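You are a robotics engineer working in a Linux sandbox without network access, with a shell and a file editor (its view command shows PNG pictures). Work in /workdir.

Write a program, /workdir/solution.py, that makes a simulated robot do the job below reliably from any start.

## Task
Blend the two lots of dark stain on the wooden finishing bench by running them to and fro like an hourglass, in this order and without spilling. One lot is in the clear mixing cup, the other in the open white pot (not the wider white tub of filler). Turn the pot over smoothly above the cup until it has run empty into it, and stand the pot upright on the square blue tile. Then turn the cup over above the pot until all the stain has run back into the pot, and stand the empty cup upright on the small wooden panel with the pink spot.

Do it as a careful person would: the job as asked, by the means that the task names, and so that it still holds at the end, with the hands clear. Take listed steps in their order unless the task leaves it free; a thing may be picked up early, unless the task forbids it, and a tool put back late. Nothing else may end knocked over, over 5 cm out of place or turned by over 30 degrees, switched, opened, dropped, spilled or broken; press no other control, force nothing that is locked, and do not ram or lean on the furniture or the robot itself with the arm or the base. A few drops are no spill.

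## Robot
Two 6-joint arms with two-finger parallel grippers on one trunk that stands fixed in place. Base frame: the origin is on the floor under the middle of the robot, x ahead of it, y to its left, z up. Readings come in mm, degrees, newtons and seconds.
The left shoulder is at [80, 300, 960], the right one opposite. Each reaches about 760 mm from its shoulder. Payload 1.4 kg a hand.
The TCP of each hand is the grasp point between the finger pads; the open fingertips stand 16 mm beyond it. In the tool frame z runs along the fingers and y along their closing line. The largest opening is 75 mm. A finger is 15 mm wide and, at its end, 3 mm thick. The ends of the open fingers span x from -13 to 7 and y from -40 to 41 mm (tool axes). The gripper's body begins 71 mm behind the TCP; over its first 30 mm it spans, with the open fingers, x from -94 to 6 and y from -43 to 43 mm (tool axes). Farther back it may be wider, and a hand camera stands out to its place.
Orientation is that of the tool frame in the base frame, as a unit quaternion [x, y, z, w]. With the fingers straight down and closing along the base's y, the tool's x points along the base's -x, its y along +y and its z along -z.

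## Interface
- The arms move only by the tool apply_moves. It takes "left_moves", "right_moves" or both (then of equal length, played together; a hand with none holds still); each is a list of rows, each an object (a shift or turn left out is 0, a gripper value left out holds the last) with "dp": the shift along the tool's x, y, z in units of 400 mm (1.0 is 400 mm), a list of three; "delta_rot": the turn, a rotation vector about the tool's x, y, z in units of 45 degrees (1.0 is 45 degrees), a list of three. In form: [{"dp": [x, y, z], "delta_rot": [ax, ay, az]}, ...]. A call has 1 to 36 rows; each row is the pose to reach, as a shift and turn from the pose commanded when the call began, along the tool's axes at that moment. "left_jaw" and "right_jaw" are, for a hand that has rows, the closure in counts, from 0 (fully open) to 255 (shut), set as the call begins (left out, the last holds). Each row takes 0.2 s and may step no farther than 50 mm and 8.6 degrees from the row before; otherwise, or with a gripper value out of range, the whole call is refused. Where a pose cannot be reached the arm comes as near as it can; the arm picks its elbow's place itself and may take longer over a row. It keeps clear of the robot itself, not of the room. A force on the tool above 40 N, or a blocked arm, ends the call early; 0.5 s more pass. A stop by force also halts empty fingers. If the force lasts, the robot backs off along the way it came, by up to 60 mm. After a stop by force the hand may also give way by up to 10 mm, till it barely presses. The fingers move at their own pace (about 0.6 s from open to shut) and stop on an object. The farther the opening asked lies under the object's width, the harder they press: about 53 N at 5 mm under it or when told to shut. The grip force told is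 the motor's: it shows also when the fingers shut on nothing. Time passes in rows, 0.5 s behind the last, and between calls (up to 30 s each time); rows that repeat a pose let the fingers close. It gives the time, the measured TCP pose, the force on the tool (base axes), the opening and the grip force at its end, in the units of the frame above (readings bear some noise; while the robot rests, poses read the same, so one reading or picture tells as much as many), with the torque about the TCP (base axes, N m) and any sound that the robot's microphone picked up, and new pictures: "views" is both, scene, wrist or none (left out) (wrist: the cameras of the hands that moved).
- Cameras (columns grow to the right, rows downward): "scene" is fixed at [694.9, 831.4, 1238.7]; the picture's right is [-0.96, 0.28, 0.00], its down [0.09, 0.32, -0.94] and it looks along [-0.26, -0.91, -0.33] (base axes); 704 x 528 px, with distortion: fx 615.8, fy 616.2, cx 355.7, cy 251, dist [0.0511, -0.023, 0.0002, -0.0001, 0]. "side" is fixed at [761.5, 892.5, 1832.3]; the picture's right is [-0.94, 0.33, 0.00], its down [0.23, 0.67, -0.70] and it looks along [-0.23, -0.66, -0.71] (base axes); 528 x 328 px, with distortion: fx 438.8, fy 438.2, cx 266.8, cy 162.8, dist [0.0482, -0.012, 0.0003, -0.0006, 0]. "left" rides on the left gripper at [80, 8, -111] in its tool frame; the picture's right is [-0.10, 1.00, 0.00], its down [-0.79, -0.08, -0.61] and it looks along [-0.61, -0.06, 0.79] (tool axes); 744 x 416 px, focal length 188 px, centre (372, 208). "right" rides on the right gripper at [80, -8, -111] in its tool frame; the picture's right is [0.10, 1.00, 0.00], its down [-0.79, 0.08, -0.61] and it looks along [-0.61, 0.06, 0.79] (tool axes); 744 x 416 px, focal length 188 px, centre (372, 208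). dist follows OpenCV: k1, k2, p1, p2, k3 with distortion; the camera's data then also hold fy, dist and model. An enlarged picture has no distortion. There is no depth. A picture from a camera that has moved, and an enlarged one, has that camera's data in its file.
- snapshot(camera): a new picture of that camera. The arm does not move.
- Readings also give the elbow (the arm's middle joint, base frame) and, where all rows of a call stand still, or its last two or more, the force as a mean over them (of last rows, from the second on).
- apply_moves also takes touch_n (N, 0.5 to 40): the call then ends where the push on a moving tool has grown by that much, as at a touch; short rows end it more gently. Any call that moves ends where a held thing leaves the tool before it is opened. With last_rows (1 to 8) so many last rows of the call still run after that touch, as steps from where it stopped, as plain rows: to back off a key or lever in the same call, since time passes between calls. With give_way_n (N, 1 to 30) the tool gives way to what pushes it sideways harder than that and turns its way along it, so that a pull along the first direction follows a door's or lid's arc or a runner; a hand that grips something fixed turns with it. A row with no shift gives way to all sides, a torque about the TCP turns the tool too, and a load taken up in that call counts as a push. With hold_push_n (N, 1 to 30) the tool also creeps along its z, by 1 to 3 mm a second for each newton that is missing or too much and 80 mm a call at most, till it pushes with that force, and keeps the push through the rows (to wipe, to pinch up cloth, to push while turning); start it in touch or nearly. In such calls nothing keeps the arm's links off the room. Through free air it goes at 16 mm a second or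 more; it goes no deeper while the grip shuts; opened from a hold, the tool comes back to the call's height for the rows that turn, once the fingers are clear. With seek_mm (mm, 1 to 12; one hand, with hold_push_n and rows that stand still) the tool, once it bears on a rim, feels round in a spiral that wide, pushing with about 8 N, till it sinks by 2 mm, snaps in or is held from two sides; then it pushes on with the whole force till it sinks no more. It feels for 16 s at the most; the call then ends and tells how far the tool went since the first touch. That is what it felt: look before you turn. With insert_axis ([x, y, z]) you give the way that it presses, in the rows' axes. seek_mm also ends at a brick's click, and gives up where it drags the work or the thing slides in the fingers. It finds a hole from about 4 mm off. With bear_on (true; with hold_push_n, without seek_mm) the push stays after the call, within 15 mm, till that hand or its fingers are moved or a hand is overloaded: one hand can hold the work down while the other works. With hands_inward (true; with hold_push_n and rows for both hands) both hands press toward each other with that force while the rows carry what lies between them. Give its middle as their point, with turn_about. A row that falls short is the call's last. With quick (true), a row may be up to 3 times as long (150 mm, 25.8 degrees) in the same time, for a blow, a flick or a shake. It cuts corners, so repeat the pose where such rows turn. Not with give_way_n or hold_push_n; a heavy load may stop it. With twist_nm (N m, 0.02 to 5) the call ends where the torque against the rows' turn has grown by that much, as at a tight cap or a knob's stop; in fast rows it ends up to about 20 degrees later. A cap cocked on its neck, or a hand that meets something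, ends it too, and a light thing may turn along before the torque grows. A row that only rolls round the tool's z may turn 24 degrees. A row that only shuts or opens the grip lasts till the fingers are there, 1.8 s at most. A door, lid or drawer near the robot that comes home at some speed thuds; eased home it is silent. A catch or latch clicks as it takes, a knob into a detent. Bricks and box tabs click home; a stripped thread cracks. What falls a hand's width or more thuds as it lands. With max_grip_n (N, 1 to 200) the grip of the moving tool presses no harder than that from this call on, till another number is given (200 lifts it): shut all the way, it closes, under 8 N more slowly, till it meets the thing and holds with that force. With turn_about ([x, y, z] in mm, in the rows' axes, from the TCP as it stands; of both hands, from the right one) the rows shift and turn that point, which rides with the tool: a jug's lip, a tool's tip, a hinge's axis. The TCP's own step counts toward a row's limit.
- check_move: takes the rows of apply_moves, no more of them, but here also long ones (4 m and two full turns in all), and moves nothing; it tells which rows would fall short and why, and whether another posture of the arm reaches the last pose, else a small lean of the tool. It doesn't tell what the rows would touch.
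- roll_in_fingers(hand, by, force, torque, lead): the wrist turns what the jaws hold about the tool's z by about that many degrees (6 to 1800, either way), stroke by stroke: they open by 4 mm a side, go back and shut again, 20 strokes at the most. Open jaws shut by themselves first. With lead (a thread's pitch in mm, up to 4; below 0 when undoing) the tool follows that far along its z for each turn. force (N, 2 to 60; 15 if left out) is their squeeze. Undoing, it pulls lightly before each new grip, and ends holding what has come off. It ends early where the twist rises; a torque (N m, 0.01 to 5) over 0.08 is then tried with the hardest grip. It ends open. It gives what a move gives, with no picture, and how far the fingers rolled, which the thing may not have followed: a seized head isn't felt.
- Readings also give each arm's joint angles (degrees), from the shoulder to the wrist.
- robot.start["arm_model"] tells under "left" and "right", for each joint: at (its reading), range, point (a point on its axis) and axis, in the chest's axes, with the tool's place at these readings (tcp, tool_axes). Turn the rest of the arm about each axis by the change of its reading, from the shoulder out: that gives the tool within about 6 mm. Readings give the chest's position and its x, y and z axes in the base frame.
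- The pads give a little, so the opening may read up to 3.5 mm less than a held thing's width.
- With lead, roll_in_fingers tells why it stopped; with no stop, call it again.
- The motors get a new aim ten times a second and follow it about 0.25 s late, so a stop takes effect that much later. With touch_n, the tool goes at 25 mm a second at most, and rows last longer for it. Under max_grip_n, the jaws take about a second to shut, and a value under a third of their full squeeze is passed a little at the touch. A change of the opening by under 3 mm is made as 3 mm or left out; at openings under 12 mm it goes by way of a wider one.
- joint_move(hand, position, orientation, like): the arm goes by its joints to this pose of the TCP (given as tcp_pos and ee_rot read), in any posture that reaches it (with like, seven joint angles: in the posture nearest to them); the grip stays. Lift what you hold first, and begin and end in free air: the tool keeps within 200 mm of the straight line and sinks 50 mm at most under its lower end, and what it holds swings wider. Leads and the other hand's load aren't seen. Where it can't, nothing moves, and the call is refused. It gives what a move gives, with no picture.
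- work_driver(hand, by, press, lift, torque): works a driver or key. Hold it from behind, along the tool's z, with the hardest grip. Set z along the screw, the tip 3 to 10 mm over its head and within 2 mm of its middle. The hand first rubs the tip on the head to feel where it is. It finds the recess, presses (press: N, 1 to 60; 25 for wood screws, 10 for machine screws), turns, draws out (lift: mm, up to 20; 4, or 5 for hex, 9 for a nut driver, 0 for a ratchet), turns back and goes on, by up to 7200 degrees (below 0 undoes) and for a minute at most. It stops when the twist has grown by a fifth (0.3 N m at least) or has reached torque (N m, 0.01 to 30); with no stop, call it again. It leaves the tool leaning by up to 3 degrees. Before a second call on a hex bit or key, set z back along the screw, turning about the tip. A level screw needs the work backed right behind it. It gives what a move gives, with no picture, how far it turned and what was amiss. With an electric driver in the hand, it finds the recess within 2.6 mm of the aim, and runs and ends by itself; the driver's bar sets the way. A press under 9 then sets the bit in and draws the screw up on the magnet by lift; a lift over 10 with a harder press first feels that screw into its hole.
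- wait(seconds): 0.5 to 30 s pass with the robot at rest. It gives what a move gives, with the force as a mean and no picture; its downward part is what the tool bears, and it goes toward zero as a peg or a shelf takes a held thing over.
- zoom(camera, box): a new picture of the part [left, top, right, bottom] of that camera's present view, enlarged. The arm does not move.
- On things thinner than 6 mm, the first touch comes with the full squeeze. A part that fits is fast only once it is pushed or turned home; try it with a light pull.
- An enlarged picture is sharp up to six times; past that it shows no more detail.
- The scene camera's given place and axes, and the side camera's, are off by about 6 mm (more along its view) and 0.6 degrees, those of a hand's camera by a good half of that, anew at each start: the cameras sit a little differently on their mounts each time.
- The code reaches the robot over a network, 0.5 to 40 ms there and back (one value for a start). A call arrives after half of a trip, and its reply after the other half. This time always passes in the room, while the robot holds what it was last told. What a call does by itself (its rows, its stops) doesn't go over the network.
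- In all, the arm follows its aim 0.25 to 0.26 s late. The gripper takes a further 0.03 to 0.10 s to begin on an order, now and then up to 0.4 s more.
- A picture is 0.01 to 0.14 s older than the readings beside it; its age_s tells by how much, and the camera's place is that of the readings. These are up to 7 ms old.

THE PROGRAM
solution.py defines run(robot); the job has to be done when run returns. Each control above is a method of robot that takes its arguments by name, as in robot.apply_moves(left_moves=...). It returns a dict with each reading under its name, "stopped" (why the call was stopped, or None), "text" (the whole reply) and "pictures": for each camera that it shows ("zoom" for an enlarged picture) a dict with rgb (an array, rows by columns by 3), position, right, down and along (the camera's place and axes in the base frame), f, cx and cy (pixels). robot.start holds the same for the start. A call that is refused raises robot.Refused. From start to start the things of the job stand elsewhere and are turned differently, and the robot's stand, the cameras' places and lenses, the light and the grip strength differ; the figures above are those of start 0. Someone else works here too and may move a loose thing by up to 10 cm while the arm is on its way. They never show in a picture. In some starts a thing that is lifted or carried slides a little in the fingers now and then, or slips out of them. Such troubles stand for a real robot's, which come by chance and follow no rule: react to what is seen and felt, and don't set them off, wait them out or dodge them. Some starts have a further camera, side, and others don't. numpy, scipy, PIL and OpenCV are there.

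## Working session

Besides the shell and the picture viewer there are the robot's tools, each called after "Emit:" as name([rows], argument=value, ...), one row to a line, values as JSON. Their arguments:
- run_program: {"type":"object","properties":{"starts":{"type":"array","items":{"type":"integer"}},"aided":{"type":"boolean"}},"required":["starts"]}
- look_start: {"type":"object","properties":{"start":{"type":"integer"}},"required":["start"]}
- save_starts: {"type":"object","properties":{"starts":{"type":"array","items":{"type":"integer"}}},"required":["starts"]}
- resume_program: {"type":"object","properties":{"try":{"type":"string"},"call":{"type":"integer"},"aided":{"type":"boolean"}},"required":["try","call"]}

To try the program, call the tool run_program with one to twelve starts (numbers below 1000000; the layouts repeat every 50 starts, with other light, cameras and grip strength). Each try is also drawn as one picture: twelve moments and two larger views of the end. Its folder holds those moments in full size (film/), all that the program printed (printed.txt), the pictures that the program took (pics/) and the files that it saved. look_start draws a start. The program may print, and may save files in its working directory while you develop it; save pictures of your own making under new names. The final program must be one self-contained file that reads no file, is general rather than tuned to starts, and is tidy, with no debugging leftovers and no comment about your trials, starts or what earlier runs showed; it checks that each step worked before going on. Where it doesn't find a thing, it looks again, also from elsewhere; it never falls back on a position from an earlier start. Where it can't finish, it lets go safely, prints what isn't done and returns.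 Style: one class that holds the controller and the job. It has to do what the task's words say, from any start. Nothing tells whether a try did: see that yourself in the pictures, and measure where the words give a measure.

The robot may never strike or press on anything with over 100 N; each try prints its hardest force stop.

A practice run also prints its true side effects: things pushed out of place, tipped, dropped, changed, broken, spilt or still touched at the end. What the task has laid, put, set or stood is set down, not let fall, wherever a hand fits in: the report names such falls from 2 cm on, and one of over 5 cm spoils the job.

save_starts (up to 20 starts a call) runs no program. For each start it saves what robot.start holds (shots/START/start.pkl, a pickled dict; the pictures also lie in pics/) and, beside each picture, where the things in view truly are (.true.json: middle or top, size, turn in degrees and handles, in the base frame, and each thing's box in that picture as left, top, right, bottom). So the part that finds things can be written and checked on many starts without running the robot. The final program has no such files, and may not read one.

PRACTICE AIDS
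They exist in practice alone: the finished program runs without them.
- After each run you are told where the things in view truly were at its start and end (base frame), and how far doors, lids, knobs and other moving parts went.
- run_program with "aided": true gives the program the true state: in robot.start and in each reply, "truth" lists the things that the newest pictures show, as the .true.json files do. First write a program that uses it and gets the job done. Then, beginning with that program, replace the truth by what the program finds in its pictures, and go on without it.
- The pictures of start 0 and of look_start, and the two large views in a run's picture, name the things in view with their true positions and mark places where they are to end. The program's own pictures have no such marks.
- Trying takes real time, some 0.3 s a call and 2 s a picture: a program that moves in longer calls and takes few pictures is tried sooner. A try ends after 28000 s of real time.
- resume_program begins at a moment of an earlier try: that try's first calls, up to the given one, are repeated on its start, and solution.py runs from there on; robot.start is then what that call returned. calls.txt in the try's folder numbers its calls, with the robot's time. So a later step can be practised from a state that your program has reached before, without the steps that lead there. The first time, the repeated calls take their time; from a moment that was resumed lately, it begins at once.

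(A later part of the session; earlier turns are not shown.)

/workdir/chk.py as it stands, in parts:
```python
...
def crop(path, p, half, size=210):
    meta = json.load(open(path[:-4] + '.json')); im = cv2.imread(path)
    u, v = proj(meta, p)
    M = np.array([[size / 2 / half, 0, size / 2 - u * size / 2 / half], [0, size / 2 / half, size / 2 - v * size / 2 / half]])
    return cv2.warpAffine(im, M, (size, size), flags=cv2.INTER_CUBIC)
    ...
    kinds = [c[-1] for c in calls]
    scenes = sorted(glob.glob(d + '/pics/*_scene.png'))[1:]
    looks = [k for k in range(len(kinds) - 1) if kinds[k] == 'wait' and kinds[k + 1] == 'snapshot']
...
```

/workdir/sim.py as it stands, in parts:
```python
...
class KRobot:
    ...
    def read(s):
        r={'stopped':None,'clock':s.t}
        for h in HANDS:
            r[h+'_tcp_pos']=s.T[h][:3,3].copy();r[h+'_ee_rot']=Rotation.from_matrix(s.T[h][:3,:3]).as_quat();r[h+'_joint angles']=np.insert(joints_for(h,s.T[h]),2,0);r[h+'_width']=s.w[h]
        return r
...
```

View /workdir/v/chk_c.png

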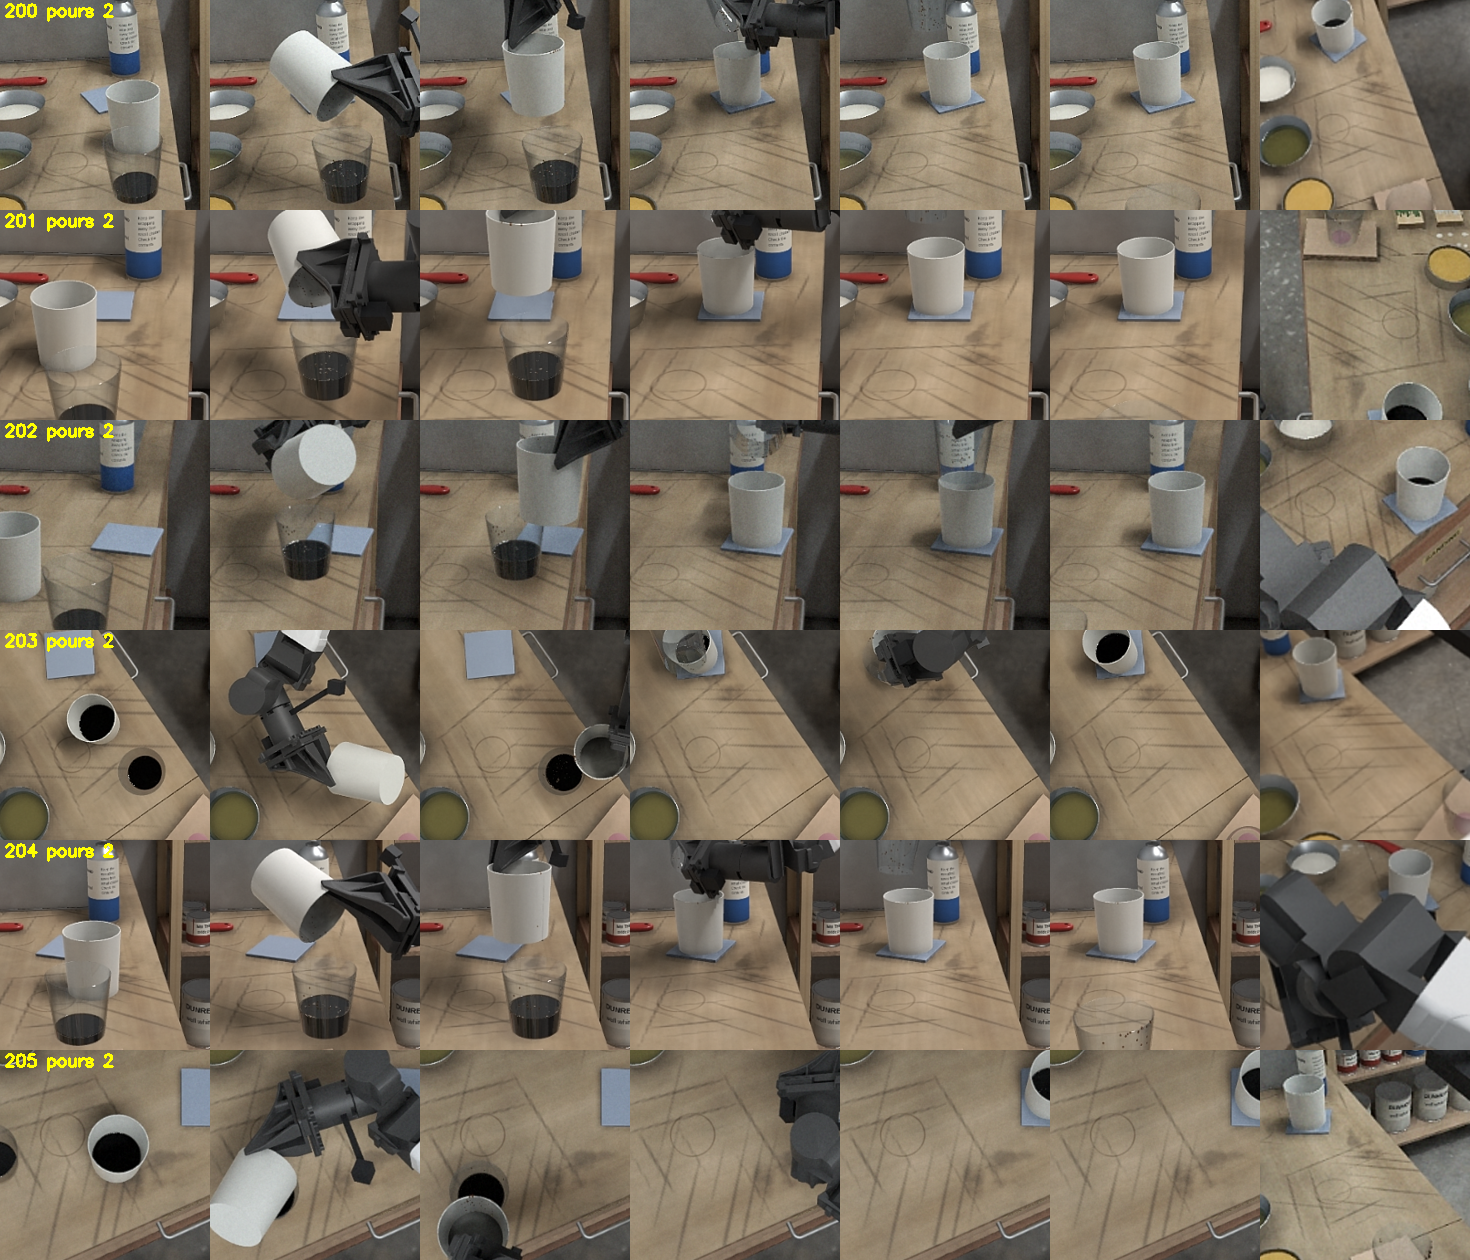

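View /workdir/v/chk_d.png

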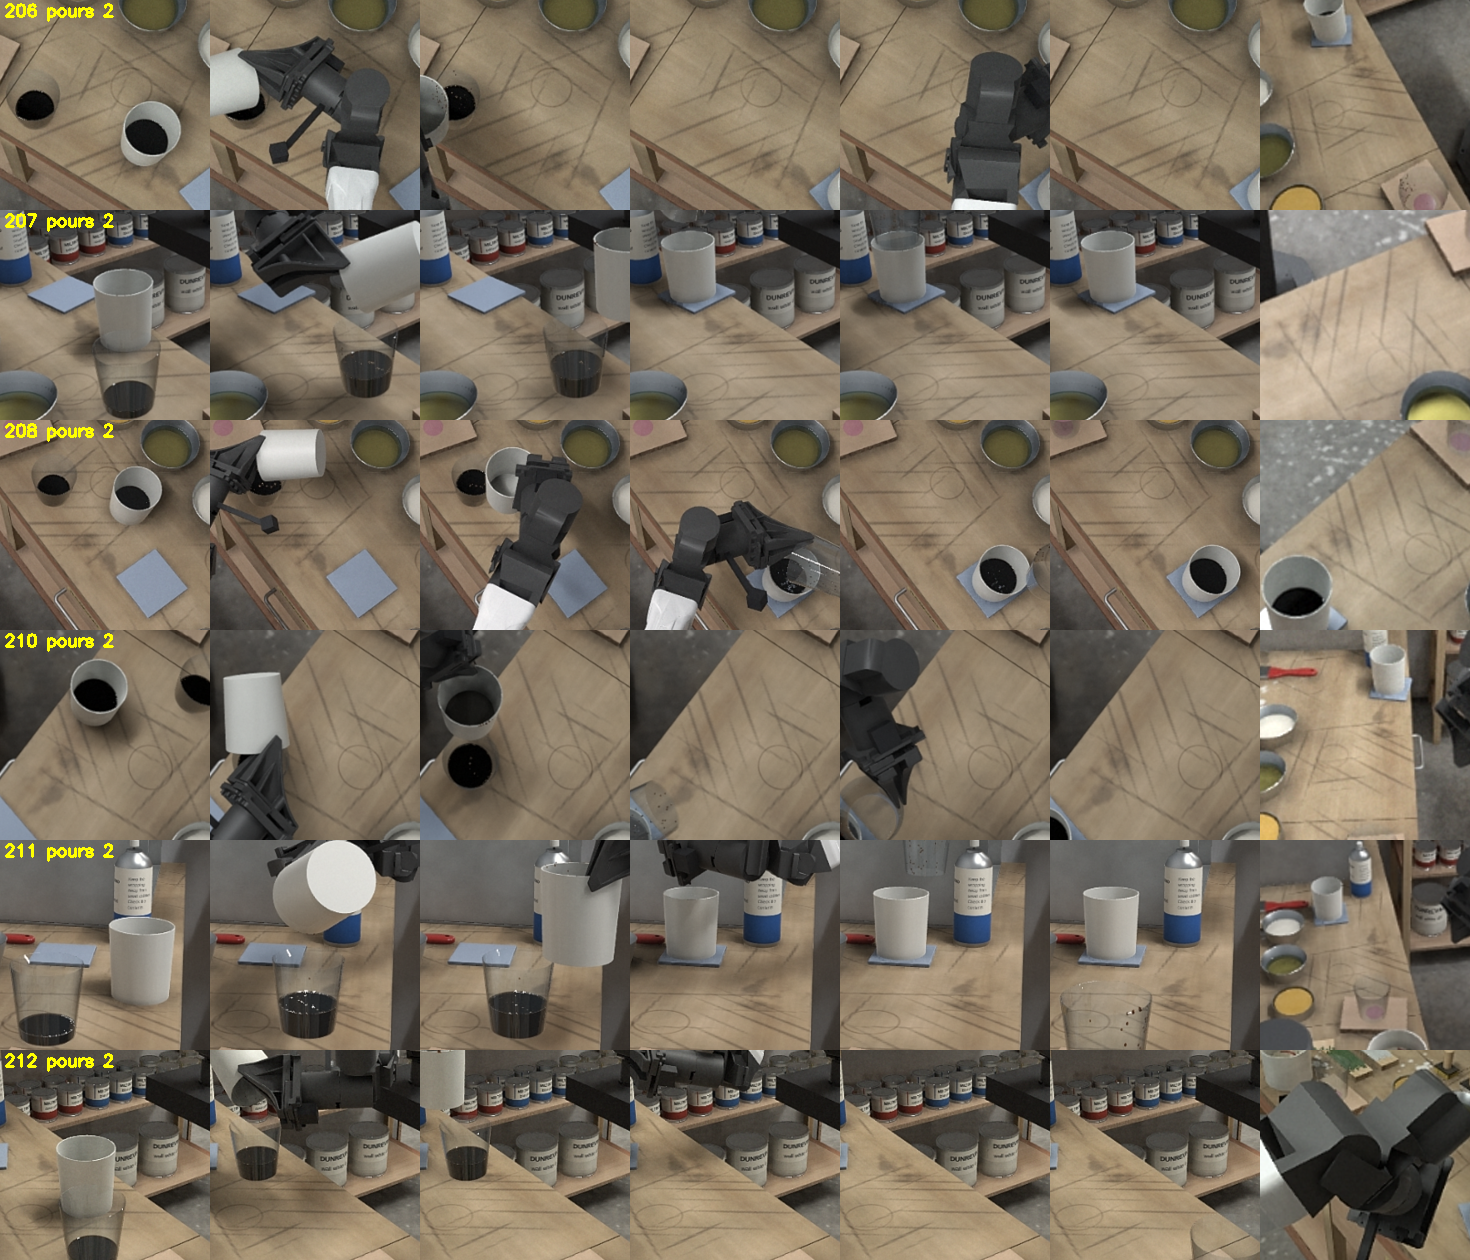

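Emit:
run_program(starts=[313,314,315,316,318,319,320,322,324,325,326,327])

```text
start 313: the program ran to its end; ended at 227 s after 228 calls; force stops 0; side effects: none; picture: runs/031_start313/film.png
truly, at the start (base frame, mm): stain pot middle [620.0, 17.0, 900.0], turned 162.0 degrees; mixing cup middle [542.0, 137.0, 895.0], turned 2.0 degrees; wall tile middle [571.0, -142.0, 853.0], turned -142.0 degrees; filled panel middle [600.0, 275.0, 859.0], turned -90.0 degrees; spray can middle [560.0, -380.0, 933.0], turned 90.0 degrees; filler tub middle [560.0, 435.0, 900.0], turned -90.0 degrees; spray can button middle [560.0, -380.0, 1028.0], slid to -0.0 (shut 0.0, open 4.0); painted slat middle [720.0, 395.0, 860.0], turned -90.0 degrees; sanding drawer middle [644.0, -190.0, 663.0], slid to 0.0 (shut 0.0, open 360.0); mixer speed dial middle [660.0, 555.0, 905.0], turned to 0.0 degrees (shut 0.0, open 160.0); wax tin middle [780.0, 175.0, 864.0], turned -90.0 degrees; painted slat middle [810.0, 395.0, 860.0], turned -90.0 degrees; primer dish middle [800.0, -125.0, 873.0], turned -180.0 degrees
truly, at the end (base frame, mm): stain pot middle [573.0, -139.0, 907.0], turned 139.0 degrees; mixing cup middle [604.0, 277.0, 913.0], turned 2.0 degrees; wall tile middle [571.0, -142.0, 853.0], turned -142.0 degrees; filled panel middle [600.0, 275.0, 859.0], turned -90.0 degrees; spray can button middle [560.0, -380.0, 1028.0], slid to -0.0 (shut 0.0, open 4.0); spray can middle [560.0, -380.0, 933.0], turned 90.0 degrees; filler tub middle [560.0, 435.0, 900.0], turned -90.0 degrees; hood fan switch middle [525.0, -530.0, 1378.0], turned to -0.0 degrees (shut 0.0, open 50.0); mixer speed dial middle [660.0, 555.0, 905.0], turned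 to 0.0 degrees (shut 0.0, open 160.0); painted slat middle [720.0, 395.0, 860.0], turned -90.0 degrees
truly, parts that move: spray can button slides from 0 (shut) to 4 (open) mm: -0 at the start, -0 to -0 on the way, -0 at the end; sanding drawer slides from 0 (shut) to 360 (open) mm: 0 at the start, 0 to 0 on the way, 0 at the end; mixer speed dial turns from 0 (shut) to 160 (open) degrees: 0 at the start, 0 to 0 on the way, 0 at the end; hood fan switch turns from 0 (shut) to 50 (open) degrees: -0 at the start, -0 to -0 on the way, -0 at the end
The stain is blended; the pot stands on the tile and the cup on the panel.

start 314: the program ran to its end; ended at 284 s after 280 calls; force stops 0; side effects: none; picture: runs/031_start314/film.png
truly, at the start (base frame, mm): stain pot middle [527.0, 16.0, 900.0], turned 57.0 degrees; mixing cup middle [579.0, 159.0, 895.0], turned 48.0 degrees; wall tile middle [601.0, -113.0, 853.0], turned -4.0 degrees; filled panel middle [549.0, 332.0, 859.0], turned -177.0 degrees; spray can middle [560.0, -330.0, 933.0], turned 90.0 degrees; spray can button middle [560.0, -330.0, 1027.0], slid to -0.0 (shut 0.0, open 4.0); filler tub middle [560.0, 494.0, 900.0], turned -90.0 degrees; painted slat middle [720.0, 454.0, 860.0], turned -90.0 degrees; sanding drawer middle [644.0, -140.0, 663.0], slid to 0.0 (shut 0.0, open 360.0); wax tin middle [780.0, 234.0, 864.0], turned -90.0 degrees; mixer speed dial middle [660.0, 605.0, 905.0], turned to 0.0 degrees (shut 0.0, open 160.0); painted slat middle [810.0, 454.0, 860.0], turned -90.0 degrees; paint brush middle [840.0, -290.0, 858.0], turned 0.0 degrees
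truly, at the end (base frame, mm): stain pot middle [604.0, -112.0, 907.0], turned 36.0 degrees; mixing cup middle [552.0, 333.0, 913.0], turned 106.0 degrees; wall tile middle [601.0, -113.0, 853.0], turned -4.0 degrees; filled panel middle [549.0, 332.0, 859.0], turned -177.0 degrees; spray can button middle [560.0, -330.0, 1027.0], slid to -0.0 (shut 0.0, open 4.0); spray can middle [560.0, -330.0, 933.0], turned 90.0 degrees; hood fan switch middle [525.0, -480.0, 1378.0], turned to -0.0 degrees (shut 0.0, open 50.0); filler tub middle [560.0, 494.0, 900.0], turned -90.0 degrees
truly, parts that move: spray can button slides from 0 (shut) to 4 (open) mm: -0 at the start, -0 to -0 on the way, -0 at the end; sanding drawer slides from 0 (shut) to 360 (open) mm: 0 at the start, 0 to 0 on the way, 0 at the end; mixer speed dial turns from 0 (shut) to 160 (open) degrees: 0 at the start, 0 to 0 on the way, 0 at the end; hood fan switch turns from 0 (shut) to 50 (open) degrees: -0 at the start, -0 to -0 on the way, -0 at the end
The stain is blended; the pot stands on the tile and the cup on the panel.

start 315: the program ran to its end; ended at 297 s after 291 calls; force stops 0; side effects: something was spilt; picture: runs/031_start315/film.png
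truly, at the start (base frame, mm): stain pot middle [592.0, 7.0, 900.0], turned 37.0 degrees; mixing cup middle [531.0, 155.0, 895.0], turned 102.0 degrees; wall tile middle [632.0, -162.0, 853.0], turned 147.0 degrees; filled panel middle [564.0, 312.0, 859.0], turned 175.0 degrees; spray can middle [560.0, -280.0, 933.0], turned 90.0 degrees; spray can button middle [560.0, -280.0, 1028.0], slid to -0.0 (shut 0.0, open 4.0); filler tub middle [560.0, 464.0, 900.0], turned -90.0 degrees; painted slat middle [720.0, 424.0, 860.0], turned -90.0 degrees; sanding drawer middle [644.0, -90.0, 663.0], slid to 0.0 (shut 0.0, open 360.0); wax tin middle [780.0, 204.0, 864.0], turned -90.0 degrees; painted slat middle [810.0, 424.0, 860.0], turned -90.0 degrees; mixer speed dial middle [660.0, 655.0, 905.0], turned to 0.0 degrees (shut 0.0, open 160.0)
truly, at the end (base frame, mm): stain pot middle [634.0, -161.0, 907.0], turned 27.0 degrees; mixing cup middle [568.0, 311.0, 913.0], turned 115.0 degrees; wall tile middle [632.0, -162.0, 853.0], turned 147.0 degrees; filled panel middle [564.0, 312.0, 859.0], turned 175.0 degrees; spray can button middle [560.0, -280.0, 1028.0], slid to -0.0 (shut 0.0, open 4.0); spray can middle [560.0, -280.0, 933.0], turned 90.0 degrees; hood fan switch middle [525.0, -430.0, 1378.0], turned to -0.0 degrees (shut 0.0, open 50.0); filler tub middle [560.0, 464.0, 900.0], turned -90.0 degrees; painted slat middle [720.0, 424.0, 860.0], turned -90.0 degrees
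truly, parts that move: spray can button slides from 0 (shut) to 4 (open) mm: -0 at the start, -0 to -0 on the way, -0 at the end; sanding drawer slides from 0 (shut) to 360 (open) mm: 0 at the start, 0 to 0 on the way, 0 at the end; mixer speed dial turns from 0 (shut) to 160 (open) degrees: 0 at the start, 0 to 0 on the way, 0 at the end; hood fan switch turns from 0 (shut) to 50 (open) degrees: -0 at the start, -0 to -0 on the way, -0 at the end
The stain is blended; the pot stands on the tile and the cup on the panel.

start 316: the program ran to its end; ended at 313 s after 300 calls; force stops 0; side effects: none; picture: runs/031_start316/film.png
truly, at the start (base frame, mm): stain pot middle [613.0, 45.0, 900.0], turned -145.0 degrees; mixing cup middle [684.0, 170.0, 895.0], turned 173.0 degrees; wall tile middle [682.0, -120.0, 853.0], turned -141.0 degrees; filled panel middle [624.0, 308.0, 859.0], turned -12.0 degrees; spray can middle [610.0, -330.0, 933.0], turned 90.0 degrees; spray can button middle [610.0, -330.0, 1027.0], slid to -0.0 (shut 0.0, open 4.0); filler tub middle [610.0, 483.0, 900.0], turned -90.0 degrees; painted slat middle [770.0, 443.0, 860.0], turned -90.0 degrees; sanding drawer middle [694.0, -140.0, 663.0], slid to 0.0 (shut 0.0, open 360.0); mixer speed dial middle [710.0, 605.0, 905.0], turned to 0.0 degrees (shut 0.0, open 160.0); wax tin middle [830.0, 223.0, 864.0], turned -90.0 degrees
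truly, at the end (base frame, mm): stain pot middle [685.0, -119.0, 907.0], turned -158.0 degrees; mixing cup middle [627.0, 306.0, 913.0], turned -165.0 degrees; wall tile middle [682.0, -120.0, 853.0], turned -141.0 degrees; filled panel middle [624.0, 308.0, 859.0], turned -12.0 degrees; spray can button middle [610.0, -330.0, 1027.0], slid to -0.0 (shut 0.0, open 4.0); spray can middle [610.0, -330.0, 933.0], turned 90.0 degrees; hood fan switch middle [575.0, -480.0, 1378.0], turned to -0.0 degrees (shut 0.0, open 50.0); filler tub middle [610.0, 483.0, 900.0], turned -90.0 degrees
truly, parts that move: spray can button slides from 0 (shut) to 4 (open) mm: -0 at the start, -0 to -0 on the way, -0 at the end; sanding drawer slides from 0 (shut) to 360 (open) mm: 0 at the start, 0 to 0 on the way, 0 at the end; mixer speed dial turns from 0 (shut) to 160 (open) degrees: 0 at the start, 0 to 0 on the way, 0 at the end; hood fan switch turns from 0 (shut) to 50 (open) degrees: -0 at the start, -0 to -0 on the way, -0 at the end
The stain is blended; the pot stands on the tile and the cup on the panel.

start 318: the program ran to its end; ended at 221 s after 222 calls; force stops 0; side effects: none; picture: runs/031_start318/film.png
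truly, at the start (base frame, mm): stain pot middle [610.0, -15.0, 900.0], turned 72.0 degrees; mixing cup middle [570.0, 121.0, 895.0], turned -49.0 degrees; wall tile middle [521.0, -161.0, 853.0], turned -97.0 degrees; filled panel middle [552.0, 302.0, 859.0], turned 110.0 degrees; spray can middle [560.0, -280.0, 933.0], turned 90.0 degrees; spray can button middle [560.0, -280.0, 1027.0], slid to -0.0 (shut 0.0, open 4.0); filler tub middle [516.0, 500.0, 900.0], turned -90.0 degrees; painted slat middle [676.0, 460.0, 860.0], turned -90.0 degrees; wax tin middle [736.0, 240.0, 864.0], turned -90.0 degrees; sanding drawer middle [644.0, -90.0, 663.0], slid to 0.0 (shut 0.0, open 360.0); painted slat middle [766.0, 460.0, 860.0], turned -90.0 degrees; oil dish middle [756.0, 100.0, 873.0], turned -180.0 degrees; primer dish middle [756.0, -60.0, 873.0], turned -180.0 degrees
truly, at the end (base frame, mm): stain pot middle [522.0, -159.0, 907.0], turned 41.0 degrees; mixing cup middle [556.0, 304.0, 913.0], turned 6.0 degrees; wall tile middle [521.0, -161.0, 853.0], turned -97.0 degrees; filled panel middle [552.0, 302.0, 859.0], turned 110.0 degrees; spray can button middle [560.0, -280.0, 1027.0], slid to -0.0 (shut 0.0, open 4.0); spray can middle [560.0, -280.0, 933.0], turned 90.0 degrees; hood fan switch middle [525.0, -430.0, 1378.0], turned to -0.0 degrees (shut 0.0, open 50.0); filler tub middle [516.0, 500.0, 900.0], turned -90.0 degrees; painted slat middle [676.0, 460.0, 860.0], turned -90.0 degrees; wax tin middle [736.0, 240.0, 864.0], turned -90.0 degrees
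truly, parts that move: spray can button slides from 0 (shut) to 4 (open) mm: -0 at the start, -0 to -0 on the way, -0 at the end; sanding drawer slides from 0 (shut) to 360 (open) mm: 0 at the start, 0 to 0 on the way, 0 at the end; hood fan switch turns from 0 (shut) to 50 (open) degrees: -0 at the start, -0 to -0 on the way, -0 at the end; mixer speed dial turns from 0 (shut) to 160 (open) degrees: 0 at the start, 0 to 0 on the way, 0 at the end
The stain is blended; the pot stands on the tile and the cup on the panel.

start 319: the program ran to its end; ended at 298 s after 286 calls; force stops 0; side effects: none; picture: runs/031_start319/film.png
truly, at the start (base frame, mm): stain pot middle [570.0, 14.0, 900.0], turned -16.0 degrees; mixing cup middle [702.0, 86.0, 895.0], turned -70.0 degrees; wall tile middle [600.0, -221.0, 853.0], turned -61.0 degrees; filled panel middle [628.0, 278.0, 859.0], turned 162.0 degrees; spray can middle [610.0, -380.0, 933.0], turned 90.0 degrees; filler tub middle [610.0, 435.0, 900.0], turned -90.0 degrees; spray can button middle [610.0, -380.0, 1027.0], slid to -0.0 (shut 0.0, open 4.0); painted slat middle [770.0, 395.0, 860.0], turned -90.0 degrees; sanding drawer middle [694.0, -190.0, 663.0], slid to 0.0 (shut 0.0, open 360.0); mixer speed dial middle [710.0, 555.0, 905.0], turned to 0.0 degrees (shut 0.0, open 160.0)
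truly, at the end (base frame, mm): stain pot middle [605.0, -220.0, 907.0], turned -19.0 degrees; mixing cup middle [632.0, 278.0, 913.0], turned -4.0 degrees; wall tile middle [600.0, -221.0, 853.0], turned -61.0 degrees; filled panel middle [628.0, 278.0, 859.0], turned 162.0 degrees; spray can button middle [610.0, -380.0, 1027.0], slid to -0.0 (shut 0.0, open 4.0); spray can middle [610.0, -380.0, 933.0], turned 90.0 degrees; filler tub middle [610.0, 435.0, 900.0], turned -90.0 degrees; hood fan switch middle [575.0, -530.0, 1378.0], turned to -0.0 degrees (shut 0.0, open 50.0)
truly, parts that move: spray can button slides from 0 (shut) to 4 (open) mm: -0 at the start, -0 to -0 on the way, -0 at the end; sanding drawer slides from 0 (shut) to 360 (open) mm: 0 at the start, 0 to 0 on the way, 0 at the end; mixer speed dial turns from 0 (shut) to 160 (open) degrees: 0 at the start, 0 to 0 on the way, 0 at the end; hood fan switch turns from 0 (shut) to 50 (open) degrees: -0 at the start, -0 to -0 on the way, -0 at the end
The stain is blended; the pot stands on the tile and the cup on the panel.

start 320: the program ran to its end; ended at 229 s after 225 calls; force stops 0; side effects: none; picture: runs/031_start320/film.png
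truly, at the start (base frame, mm): stain pot middle [613.0, -22.0, 900.0], turned 15.0 degrees; mixing cup middle [578.0, 115.0, 895.0], turned 167.0 degrees; wall tile middle [526.0, -255.0, 853.0], turned 36.0 degrees; filled panel middle [572.0, 286.0, 859.0], turned 179.0 degrees; spray can middle [560.0, -380.0, 933.0], turned 90.0 degrees; filler tub middle [560.0, 444.0, 900.0], turned -90.0 degrees; spray can button middle [560.0, -380.0, 1027.0], slid to -0.0 (shut 0.0, open 4.0); painted slat middle [720.0, 404.0, 860.0], turned -90.0 degrees; sanding drawer middle [644.0, -190.0, 663.0], slid to 0.0 (shut 0.0, open 360.0); mixer speed dial middle [660.0, 555.0, 905.0], turned to 0.0 degrees (shut 0.0, open 160.0); wax tin middle [780.0, 184.0, 864.0], turned -90.0 degrees; painted slat middle [810.0, 404.0, 860.0], turned -90.0 degrees; primer dish middle [800.0, -116.0, 873.0], turned -180.0 degrees
truly, at the end (base frame, mm): stain pot middle [531.0, -255.0, 907.0], turned -22.0 degrees; mixing cup middle [575.0, 285.0, 913.0], turned -159.0 degrees; wall tile middle [526.0, -255.0, 853.0], turned 35.0 degrees; filled panel middle [572.0, 286.0, 859.0], turned 179.0 degrees; spray can button middle [560.0, -380.0, 1027.0], slid to -0.0 (shut 0.0, open 4.0); spray can middle [560.0, -380.0, 933.0], turned 90.0 degrees; filler tub middle [560.0, 444.0, 900.0], turned -90.0 degrees; hood fan switch middle [525.0, -530.0, 1378.0], turned to -0.0 degrees (shut 0.0, open 50.0); mixer speed dial middle [660.0, 555.0, 905.0], turned to 0.0 degrees (shut 0.0, open 160.0); painted slat middle [720.0, 404.0, 860.0], turned -90.0 degrees
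truly, parts that move: spray can button slides from 0 (shut) to 4 (open) mm: -0 at the start, -0 to -0 on the way, -0 at the end; sanding drawer slides from 0 (shut) to 360 (open) mm: 0 at the start, 0 to 0 on the way, 0 at the end; mixer speed dial turns from 0 (shut) to 160 (open) degrees: 0 at the start, 0 to 0 on the way, 0 at the end; hood fan switch turns from 0 (shut) to 50 (open) degrees: -0 at the start, -0 to -0 on the way, -0 at the end
The stain is blended; the pot stands on the tile and the cup on the panel.

start 322: the program ran to its end; ended at 314 s after 316 calls; force stops 0; side effects: none; picture: runs/031_start322/film.png
truly, at the start (base frame, mm): stain pot middle [583.0, -11.0, 900.0], turned 167.0 degrees; mixing cup middle [588.0, 134.0, 895.0], turned -83.0 degrees; wall tile middle [649.0, -160.0, 853.0], turned 77.0 degrees; filled panel middle [557.0, 307.0, 859.0], turned -87.0 degrees; spray can middle [560.0, -330.0, 933.0], turned 90.0 degrees; spray can button middle [560.0, -330.0, 1028.0], slid to -0.0 (shut 0.0, open 4.0); filler tub middle [560.0, 478.0, 900.0], turned -90.0 degrees; painted slat middle [720.0, 438.0, 860.0], turned -90.0 degrees; sanding drawer middle [644.0, -140.0, 663.0], slid to 0.0 (shut 0.0, open 360.0); wax tin middle [780.0, 218.0, 864.0], turned -90.0 degrees; mixer speed dial middle [660.0, 605.0, 905.0], turned to 0.0 degrees (shut 0.0, open 160.0); painted slat middle [810.0, 438.0, 860.0], turned -90.0 degrees
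truly, at the end (base frame, mm): stain pot middle [653.0, -157.0, 907.0], turned 158.0 degrees; mixing cup middle [560.0, 307.0, 913.0], turned -38.0 degrees; wall tile middle [649.0, -160.0, 853.0], turned 77.0 degrees; filled panel middle [557.0, 307.0, 859.0], turned -87.0 degrees; spray can button middle [560.0, -330.0, 1028.0], slid to -0.0 (shut 0.0, open 4.0); spray can middle [560.0, -330.0, 933.0], turned 90.0 degrees; hood fan switch middle [525.0, -480.0, 1378.0], turned to -0.0 degrees (shut 0.0, open 50.0); filler tub middle [560.0, 478.0, 900.0], turned -90.0 degrees; painted slat middle [720.0, 438.0, 860.0], turned -90.0 degrees
truly, parts that move: spray can button slides from 0 (shut) to 4 (open) mm: -0 at the start, -0 to -0 on the way, -0 at the end; sanding drawer slides from 0 (shut) to 360 (open) mm: 0 at the start, 0 to 0 on the way, 0 at the end; mixer speed dial turns from 0 (shut) to 160 (open) degrees: 0 at the start, 0 to 0 on the way, 0 at the end; hood fan switch turns from 0 (shut) to 50 (open) degrees: -0 at the start, -0 to -0 on the way, -0 at the end
Interrupted: stopped in row 7 (right hand): the held thing left the tool; the commanded pose is now the measured one
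The stain is blended; the pot stands on the tile and the cup on the panel.

start 324: the program ran to its end; ended at 301 s after 294 calls; force stops 0; side effects: none; picture: runs/031_start324/film.png
truly, at the start (base frame, mm): stain pot middle [706.0, -81.0, 900.0], turned 99.0 degrees; mixing cup middle [651.0, 38.0, 895.0], turned 169.0 degrees; wall tile middle [646.0, -242.0, 853.0], turned -18.0 degrees; filled panel middle [609.0, 202.0, 859.0], turned -172.0 degrees; filler tub middle [610.0, 373.0, 900.0], turned -90.0 degrees; spray can middle [610.0, -380.0, 933.0], turned 90.0 degrees; spray can button middle [610.0, -380.0, 1027.0], slid to -0.0 (shut 0.0, open 4.0); painted slat middle [770.0, 333.0, 860.0], turned -90.0 degrees; sanding drawer middle [694.0, -190.0, 663.0], slid to 0.0 (shut 0.0, open 360.0); mixer speed dial middle [710.0, 555.0, 905.0], turned to 0.0 degrees (shut 0.0, open 160.0)
truly, at the end (base frame, mm): stain pot middle [648.0, -243.0, 907.0], turned 62.0 degrees; mixing cup middle [614.0, 203.0, 913.0], turned 178.0 degrees; wall tile middle [646.0, -242.0, 853.0], turned -18.0 degrees; filled panel middle [609.0, 202.0, 859.0], turned -172.0 degrees; spray can button middle [610.0, -380.0, 1027.0], slid to -0.0 (shut 0.0, open 4.0); spray can middle [610.0, -380.0, 933.0], turned 90.0 degrees; filler tub middle [610.0, 373.0, 900.0], turned -90.0 degrees; hood fan switch middle [575.0, -530.0, 1378.0], turned to -0.0 degrees (shut 0.0, open 50.0)
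truly, parts that move: spray can button slides from 0 (shut) to 4 (open) mm: -0 at the start, -0 to -0 on the way, -0 at the end; sanding drawer slides from 0 (shut) to 360 (open) mm: 0 at the start, 0 to 0 on the way, 0 at the end; mixer speed dial turns from 0 (shut) to 160 (open) degrees: 0 at the start, 0 to 0 on the way, 0 at the end; hood fan switch turns from 0 (shut) to 50 (open) degrees: -0 at the start, -0 to -0 on the way, -0 at the end
The stain is blended; the pot stands on the tile and the cup on the panel.

start 325: the program ran to its end; ended at 705 s after 628 calls; force stops 0; side effects: measuring cup tipped; spilled 39 ml or g; measuring cup was dropped, not set down; something was spilt; picture: runs/031_start325/film.png
truly, at the start (base frame, mm): stain pot middle [565.0, 35.0, 900.0], turned -178.0 degrees; mixing cup middle [698.0, 92.0, 895.0], turned -93.0 degrees; wall tile middle [668.0, -102.0, 853.0], turned 80.0 degrees; filled panel middle [563.0, 260.0, 859.0], turned -14.0 degrees; spray can middle [560.0, -330.0, 933.0], turned 90.0 degrees; spray can button middle [560.0, -330.0, 1027.0], slid to -0.0 (shut 0.0, open 4.0); filler tub middle [593.0, 450.0, 900.0], turned -90.0 degrees; sanding drawer middle [644.0, -140.0, 663.0], slid to 0.0 (shut 0.0, open 360.0); painted slat middle [753.0, 410.0, 860.0], turned -90.0 degrees; mixer speed dial middle [660.0, 605.0, 905.0], turned to 0.0 degrees (shut 0.0, open 160.0); wax tin middle [813.0, 190.0, 864.0], turned -90.0 degrees; paint brush middle [840.0, -290.0, 858.0], turned 0.0 degrees
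truly, at the end (base frame, mm): stain pot middle [565.0, 35.0, 900.0], turned -178.0 degrees; mixing cup middle [706.0, 51.0, 889.0], turned -154.0 degrees; wall tile middle [668.0, -102.0, 853.0], turned 80.0 degrees; filled panel middle [563.0, 260.0, 859.0], turned -14.0 degrees; spray can button middle [560.0, -330.0, 1027.0], slid to -0.0 (shut 0.0, open 4.0); spray can middle [560.0, -330.0, 933.0], turned 90.0 degrees; hood fan switch middle [525.0, -480.0, 1378.0], turned to -0.0 degrees (shut 0.0, open 50.0); filler tub middle [593.0, 450.0, 900.0], turned -90.0 degrees
truly, parts that move: spray can button slides from 0 (shut) to 4 (open) mm: -0 at the start, -0 to -0 on the way, -0 at the end; sanding drawer slides from 0 (shut) to 360 (open) mm: 0 at the start, 0 to 0 on the way, 0 at the end; mixer speed dial turns from 0 (shut) to 160 (open) degrees: 0 at the start, 0 to 0 on the way, 0 at the end; hood fan switch turns from 0 (shut) to 50 (open) degrees: -0 at the start, -0 to -0 on the way, -0 at the end
Interrupted: stopped in row 7 (left hand): the held thing left the tool; the commanded pose is now the measured one
Interrupted: the cup is not between the fingers
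Interrupted: the cup is not between the fingers
Interrupted: the cup is not between the fingers
Interrupted: the cup is not between the fingers
Interrupted: the cup is not between the fingers
Interrupted: the cup is not between the fingers
Interrupted: the cup is not between the fingers
Interrupted: the cup is not between the fingers
Interrupted: the cup is not between the fingers
Interrupted: the cup is not between the fingers
Interrupted: the cup is not between the fingers
Interrupted: the cup is not between the fingers
Interrupted: the cup is not between the fingers
Interrupted: the cup is not between the fingers
Interrupted: the cup is not between the fingers
Interrupted: the cup is not between the fingers
Interrupted: the cup is not between the fingers
Stopped: not found standing on the bench: cup
Not done: pour the pot into the cup; stand the pot on the tile; pour the cup into the pot; stand the cup on the panel

start 326: the program ran to its end; ended at 285 s after 282 calls; force stops 0; side effects: none; picture: runs/031_start326/film.png
truly, at the start (base frame, mm): stain pot middle [700.0, -60.0, 900.0], turned -92.0 degrees; mixing cup middle [691.0, 131.0, 895.0], turned -28.0 degrees; wall tile middle [582.0, -147.0, 853.0], turned -99.0 degrees; filled panel middle [583.0, 319.0, 859.0], turned -90.0 degrees; spray can middle [610.0, -330.0, 933.0], turned 90.0 degrees; spray can button middle [610.0, -330.0, 1027.0], slid to -0.0 (shut 0.0, open 4.0); filler tub middle [610.0, 477.0, 900.0], turned -90.0 degrees; painted slat middle [770.0, 437.0, 860.0], turned -90.0 degrees; sanding drawer middle [694.0, -140.0, 663.0], slid to 0.0 (shut 0.0, open 360.0); mixer speed dial middle [710.0, 605.0, 905.0], turned to 0.0 degrees (shut 0.0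, open 160.0); wax tin middle [830.0, 217.0, 864.0], turned -90.0 degrees
truly, at the end (base frame, mm): stain pot middle [586.0, -144.0, 907.0], turned -125.0 degrees; mixing cup middle [585.0, 319.0, 913.0], turned 30.0 degrees; wall tile middle [582.0, -147.0, 853.0], turned -99.0 degrees; filled panel middle [583.0, 319.0, 859.0], turned -90.0 degrees; spray can button middle [610.0, -330.0, 1027.0], slid to -0.0 (shut 0.0, open 4.0); spray can middle [610.0, -330.0, 933.0], turned 90.0 degrees; hood fan switch middle [575.0, -480.0, 1378.0], turned to -0.0 degrees (shut 0.0, open 50.0); filler tub middle [610.0, 477.0, 900.0], turned -90.0 degrees
truly, parts that move: spray can button slides from 0 (shut) to 4 (open) mm: -0 at the start, -0 to -0 on the way, -0 at the end; sanding drawer slides from 0 (shut) to 360 (open) mm: 0 at the start, 0 to 0 on the way, 0 at the end; mixer speed dial turns from 0 (shut) to 160 (open) degrees: 0 at the start, 0 to 0 on the way, 0 at the end; hood fan switch turns from 0 (shut) to 50 (open) degrees: -0 at the start, -0 to -0 on the way, -0 at the end
The stain is blended; the pot stands on the tile and the cup on the panel.

start 327: the program ran to its end; ended at 302 s after 288 calls; force stops 0; side effects: none; picture: runs/031_start327/film.png
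truly, at the start (base frame, mm): stain pot middle [602.0, 31.0, 900.0], turned 179.0 degrees; mixing cup middle [533.0, 202.0, 895.0], turned 163.0 degrees; wall tile middle [579.0, -175.0, 853.0], turned -81.0 degrees; filled panel middle [600.0, 379.0, 859.0], turned -90.0 degrees; spray can middle [560.0, -280.0, 933.0], turned 90.0 degrees; spray can button middle [560.0, -280.0, 1027.0], slid to -0.0 (shut 0.0, open 4.0); filler tub middle [560.0, 539.0, 900.0], turned -90.0 degrees; painted slat middle [720.0, 499.0, 860.0], turned -90.0 degrees; wax tin middle [780.0, 279.0, 864.0], turned -90.0 degrees; sanding drawer middle [644.0, -90.0, 663.0], slid to 0.0 (shut 0.0, open 360.0); oil dish middle [800.0, 139.0, 873.0], turned -180.0 degrees
truly, at the end (base frame, mm): stain pot middle [585.0, -172.0, 907.0], turned 153.0 degrees; mixing cup middle [606.0, 390.0, 913.0], turned 165.0 degrees; wall tile middle [579.0, -175.0, 853.0], turned -81.0 degrees; filled panel middle [600.0, 379.0, 859.0], turned -90.0 degrees; spray can button middle [560.0, -280.0, 1027.0], slid to -0.0 (shut 0.0, open 4.0); spray can middle [560.0, -280.0, 933.0], turned 90.0 degrees; hood fan switch middle [525.0, -430.0, 1378.0], turned to -0.0 degrees (shut 0.0, open 50.0); filler tub middle [560.0, 539.0, 900.0], turned -90.0 degrees
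truly, parts that move: spray can button slides from 0 (shut) to 4 (open) mm: -0 at the start, -0 to -0 on the way, -0 at the end; sanding drawer slides from 0 (shut) to 360 (open) mm: 0 at the start, 0 to 0 on the way, 0 at the end; hood fan switch turns from 0 (shut) to 50 (open) degrees: -0 at the start, -0 to -0 on the way, -0 at the end; mixer speed dial turns from 0 (shut) to 160 (open) degrees: 0 at the start, 0 to 0 on the way, 0 at the end
The stain is blended; the pot stands on the tile and the cup on the panel.
```

```bash
cd /workdir && ls shots/12 shots/12/pics | head -30; python3 -c "
import json,glob
f=glob.glob('shots/12/**/*scene*.true.json',recursive=True)[0]
print(open(f).read()[:500])"
```

```text
shots/12:
pics
start.pkl

shots/12/pics:
000_left.json
000_left.png
000_left.true.json
000_right.json
000_right.png
000_right.true.json
000_scene.json
000_scene.png
000_scene.true.json
000_side.json
000_side.png
000_side.true.json
{"time_s": 0.0, "things": [{"name": "stain pot", "centre": [613.0, -2.0, 900.0], "size": [90.0, 88.0, 100.0], "yaw": -51.0, "tilt": 0, "foot_top_z": [850.0, 950.0], "box": [290, 246, 354, 334]}, {"name": "mixing cup", "centre": [680.0, 119.0, 895.0], "size": [88.0, 86.0, 90.0], "yaw": 180.0, "tilt": 0, "foot_top_z": [850.0, 940.0], "box": [242, 285, 316, 378]}, {"name": "wall tile", "centre": [690.0, -246.0, 853.0], "size": [100.0, 100.0, 7.0], "yaw": 153.0, "tilt": 0, "foot_top_z": [850.0, 857.
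```

```bash
cd /workdir
python3 - <<'EOF'
import glob,cv2,numpy as np,json
import sys; sys.argv=['x','v/tmp.png','runs/031_start315']
exec(open('chk.py').read())
d='runs/031_start315'
scenes=sorted(glob.glob(d+'/pics/*_scene.png'))[1:]
t={int(c[0]):c[1] for c in calls}
tiles=[]
for s in scenes:
    im=crop(s,(590,20,930),135,200); n=int(s.split('/')[-1][:3])
    cv2.putText(im,'%d'%n,(3,14),0,0.5,(0,255,255),2); tiles.append(im)
while len(tiles)%7: tiles.append(0*tiles[0])
cv2.imwrite('v/s315.png',np.vstack([np.hstack(tiles[k:k+7]) for k in range(0,len(tiles),7)]))
print(len(scenes),[scenes[p] for p in peaks])
EOF
```

```text
40 ['runs/031_start315/pics/119_scene.png', 'runs/031_start315/pics/201_scene.png']
```

View /workdir/v/s315.png

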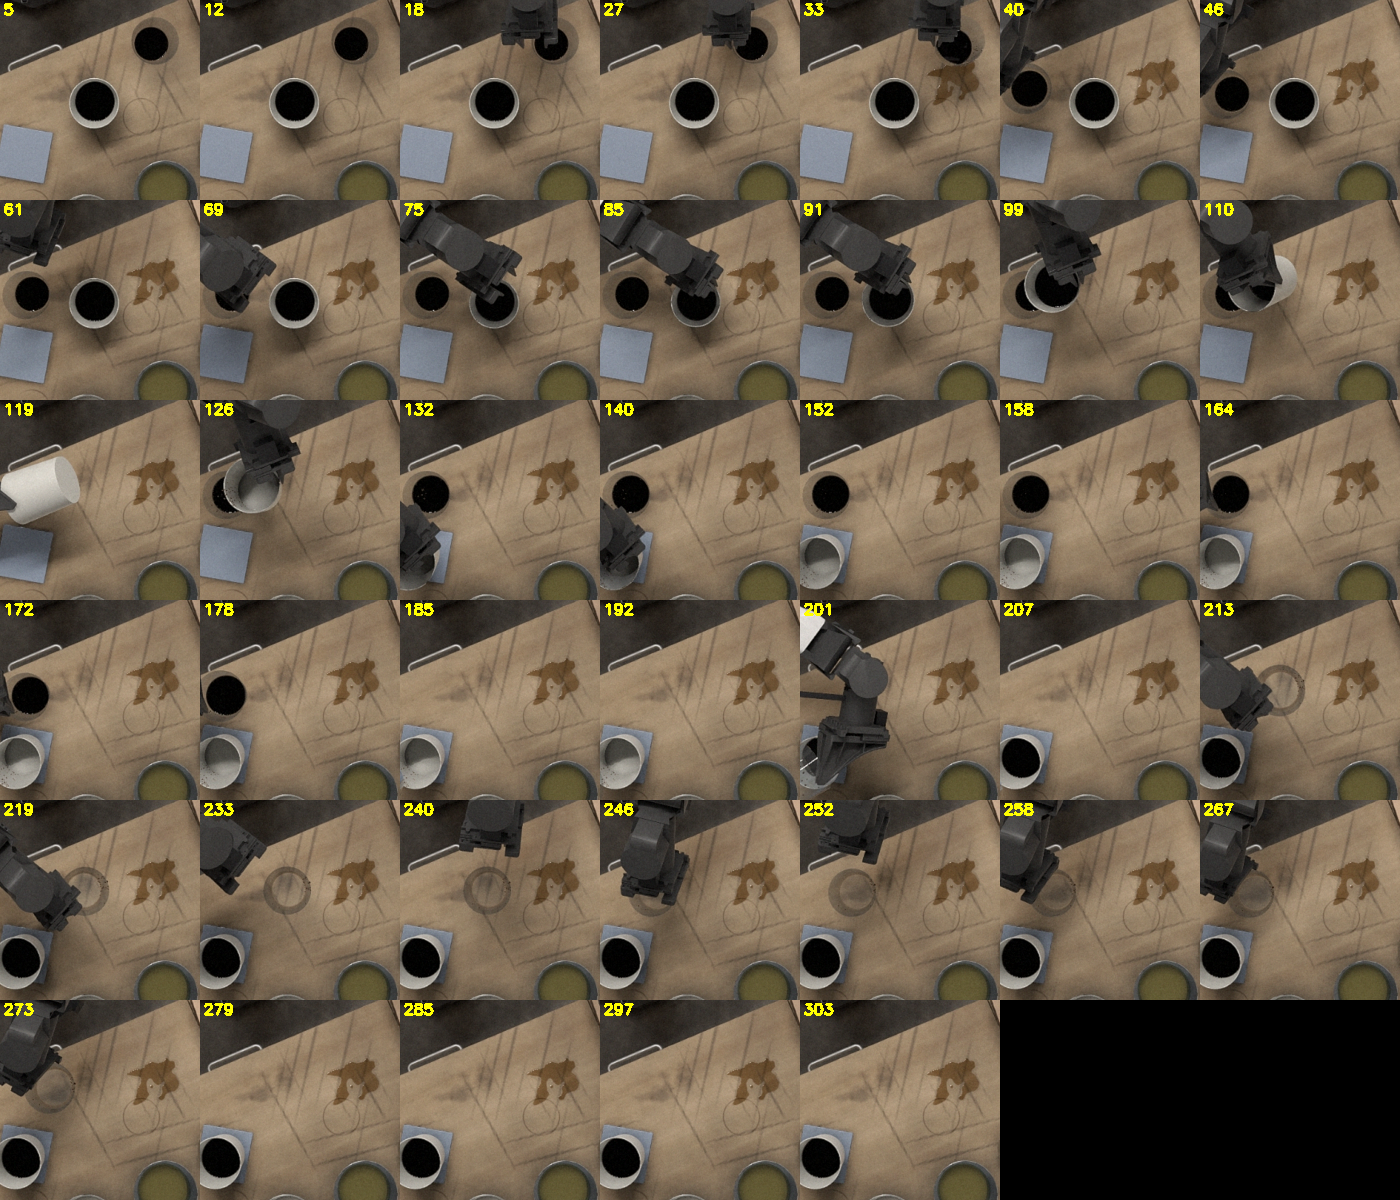

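```bash
cd /workdir && sed -n 14,40p runs/031_start315/calls.txt | grep -v snapshot | tr '\n' ';'; python3 - <<'EOF'
import glob,cv2,numpy as np,json
import sys; sys.argv=['x','v/tmp.png','runs/031_start315']
exec(open('chk.py').read())
d='runs/031_start315/pics/'
rows=[]
for base in (27,33):
    fs={f.split('_')[-1][:-4]:f for k in range(base,base+4) for f in glob.glob(d+'%03d_*.png'%k)}
    rows.append(np.hstack([crop(fs['scene'],(540,140,900),70,330),crop(fs['side'],(540,140,920),50,330),crop(fs['left'],(531,155,930),150,330),crop(fs['right'],(531,155,920),50,330)]))
cv2.imwrite('v/s315b.png',np.vstack(rows))
EOF
cat dev.py
```

```text
14 29.1 s apply_moves;15 30.1 s wait;20 32.5 s apply_moves;21 34.6 s apply_moves;22 36.6 s apply_moves;23 37.6 s wait;28 41.0 s apply_moves;29 42.0 s wait;34 48.5 s apply_moves;35 49.5 s wait;40 52.8 s apply_moves;# logging subclass for development runs
import sys,pickle,time,os,copy,traceback
sys.path.insert(0,'/workdir')
from dv import *
KEEP=('sliding','trailing','parked','state','doubt','level','held','holder','seat','lots','wood','shown','readings','command')
class Tap:
    def __init__(s,robot): s.r=robot;s.start=robot.start;s.Refused=robot.Refused;s.n=0;s.truth={};s.note(robot.start);s.log=[]
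    def note(s,r):
        for t in r.get('truth') or []: s.truth[t['name']]=t
    def __getattr__(s,name):
        f=getattr(s.r,name)
        def g(**k):
            r=f(**k);s.n+=1;s.note(r)
            if r.get('stopped'): print('  call',s.n,name,'STOPPED',r['stopped'],'|',r['text'][:300].replace('\n',' '))
            snd=[l for l in r.get('text','').split('\n') if 'sound' in l.lower() or 'heard' in l.lower()]
            if snd: print('  call',s.n,snd)
            if name!='snapshot': s.log.append((s.n,name,k,{a:b for a,b in r.items() if a not in('pictures','truth')}))
            return r
        return g
class Dev(StainBlender):
    nl=0
    def __init__(s,robot):
        super().__init__(robot)
        if os.path.exists('/workdir/NOSIDE'): s.cameras.remove('side')
    def say(s,*a): print('[%d %.0fs]'%(s.robot.n,s.readings['clock']),*a,flush=True)
    def take_in(s):
        s.nl+=1
        pre={k:copy.deepcopy(getattr(s,k)) for k in KEEP if k!='readings'};pre['readings']={a:b for a,b in s.readings.items() if a not in('pictures','truth')}
        views=[{k:(cv2.imencode('.png',v,[cv2.IMWRITE_PNG_COMPRESSION,1])[1] if k=='rgb' else v) for k,v in w.items() if k not in('colours','free')} for w in s.views]
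        t=time.process_time();super().take_in();t=time.process_time()-t
        pickle.dump((pre,views,copy.deepcopy(s.robot.truth),s.robot.n),open('look%02d.pkl'%s.nl,'wb'))
        cv2.imwrite('look%02d.jpg'%s.nl,overlay(s))
        s.say('look',s.nl,report(s,s.robot.truth),'st%.0f'%(s.stain_height() if 'cup' in s.level else -1))
    def pick_up(s,h,v,seat):
        s.say('PICK',h,v,'side',side_of(seat),'slant',round(math.degrees(math.asin(-seat[2,2]))),'at',s.place_of(v));return super().pick_up(h,v,seat)
    def set_down(s,goal=None,place=None):
        s.say('SET',goal,place);return super().set_down(goal,place)
    def pour(s,r):
        s.say('POUR',r,s.plan_pour(s.holder,s.held,s.seat_now(),r));return super().pour(r)
    def let_go(s,**k):
        s.say('letgo',s.place_of(s.held));return super().let_go(**k)
def main(robot,cls=Dev):
    out=sys.stdout;sys.stdout=open('log.txt','w');tap=Tap(robot);b=cls(tap)
    try: b.run()
    except Exception: traceback.print_exc(file=sys.stdout)
    finally:
        pickle.dump(tap.log,open('calls.pkl','wb'));sys.stdout.close();sys.stdout=out
        L=open('log.txt').read().strip().split('\n');print(''.join(l[:150]+'\n' for l in L if not l.startswith(('[','X ')) and not l.startswith('  ')or 'STOPPED' in l),end='')
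```

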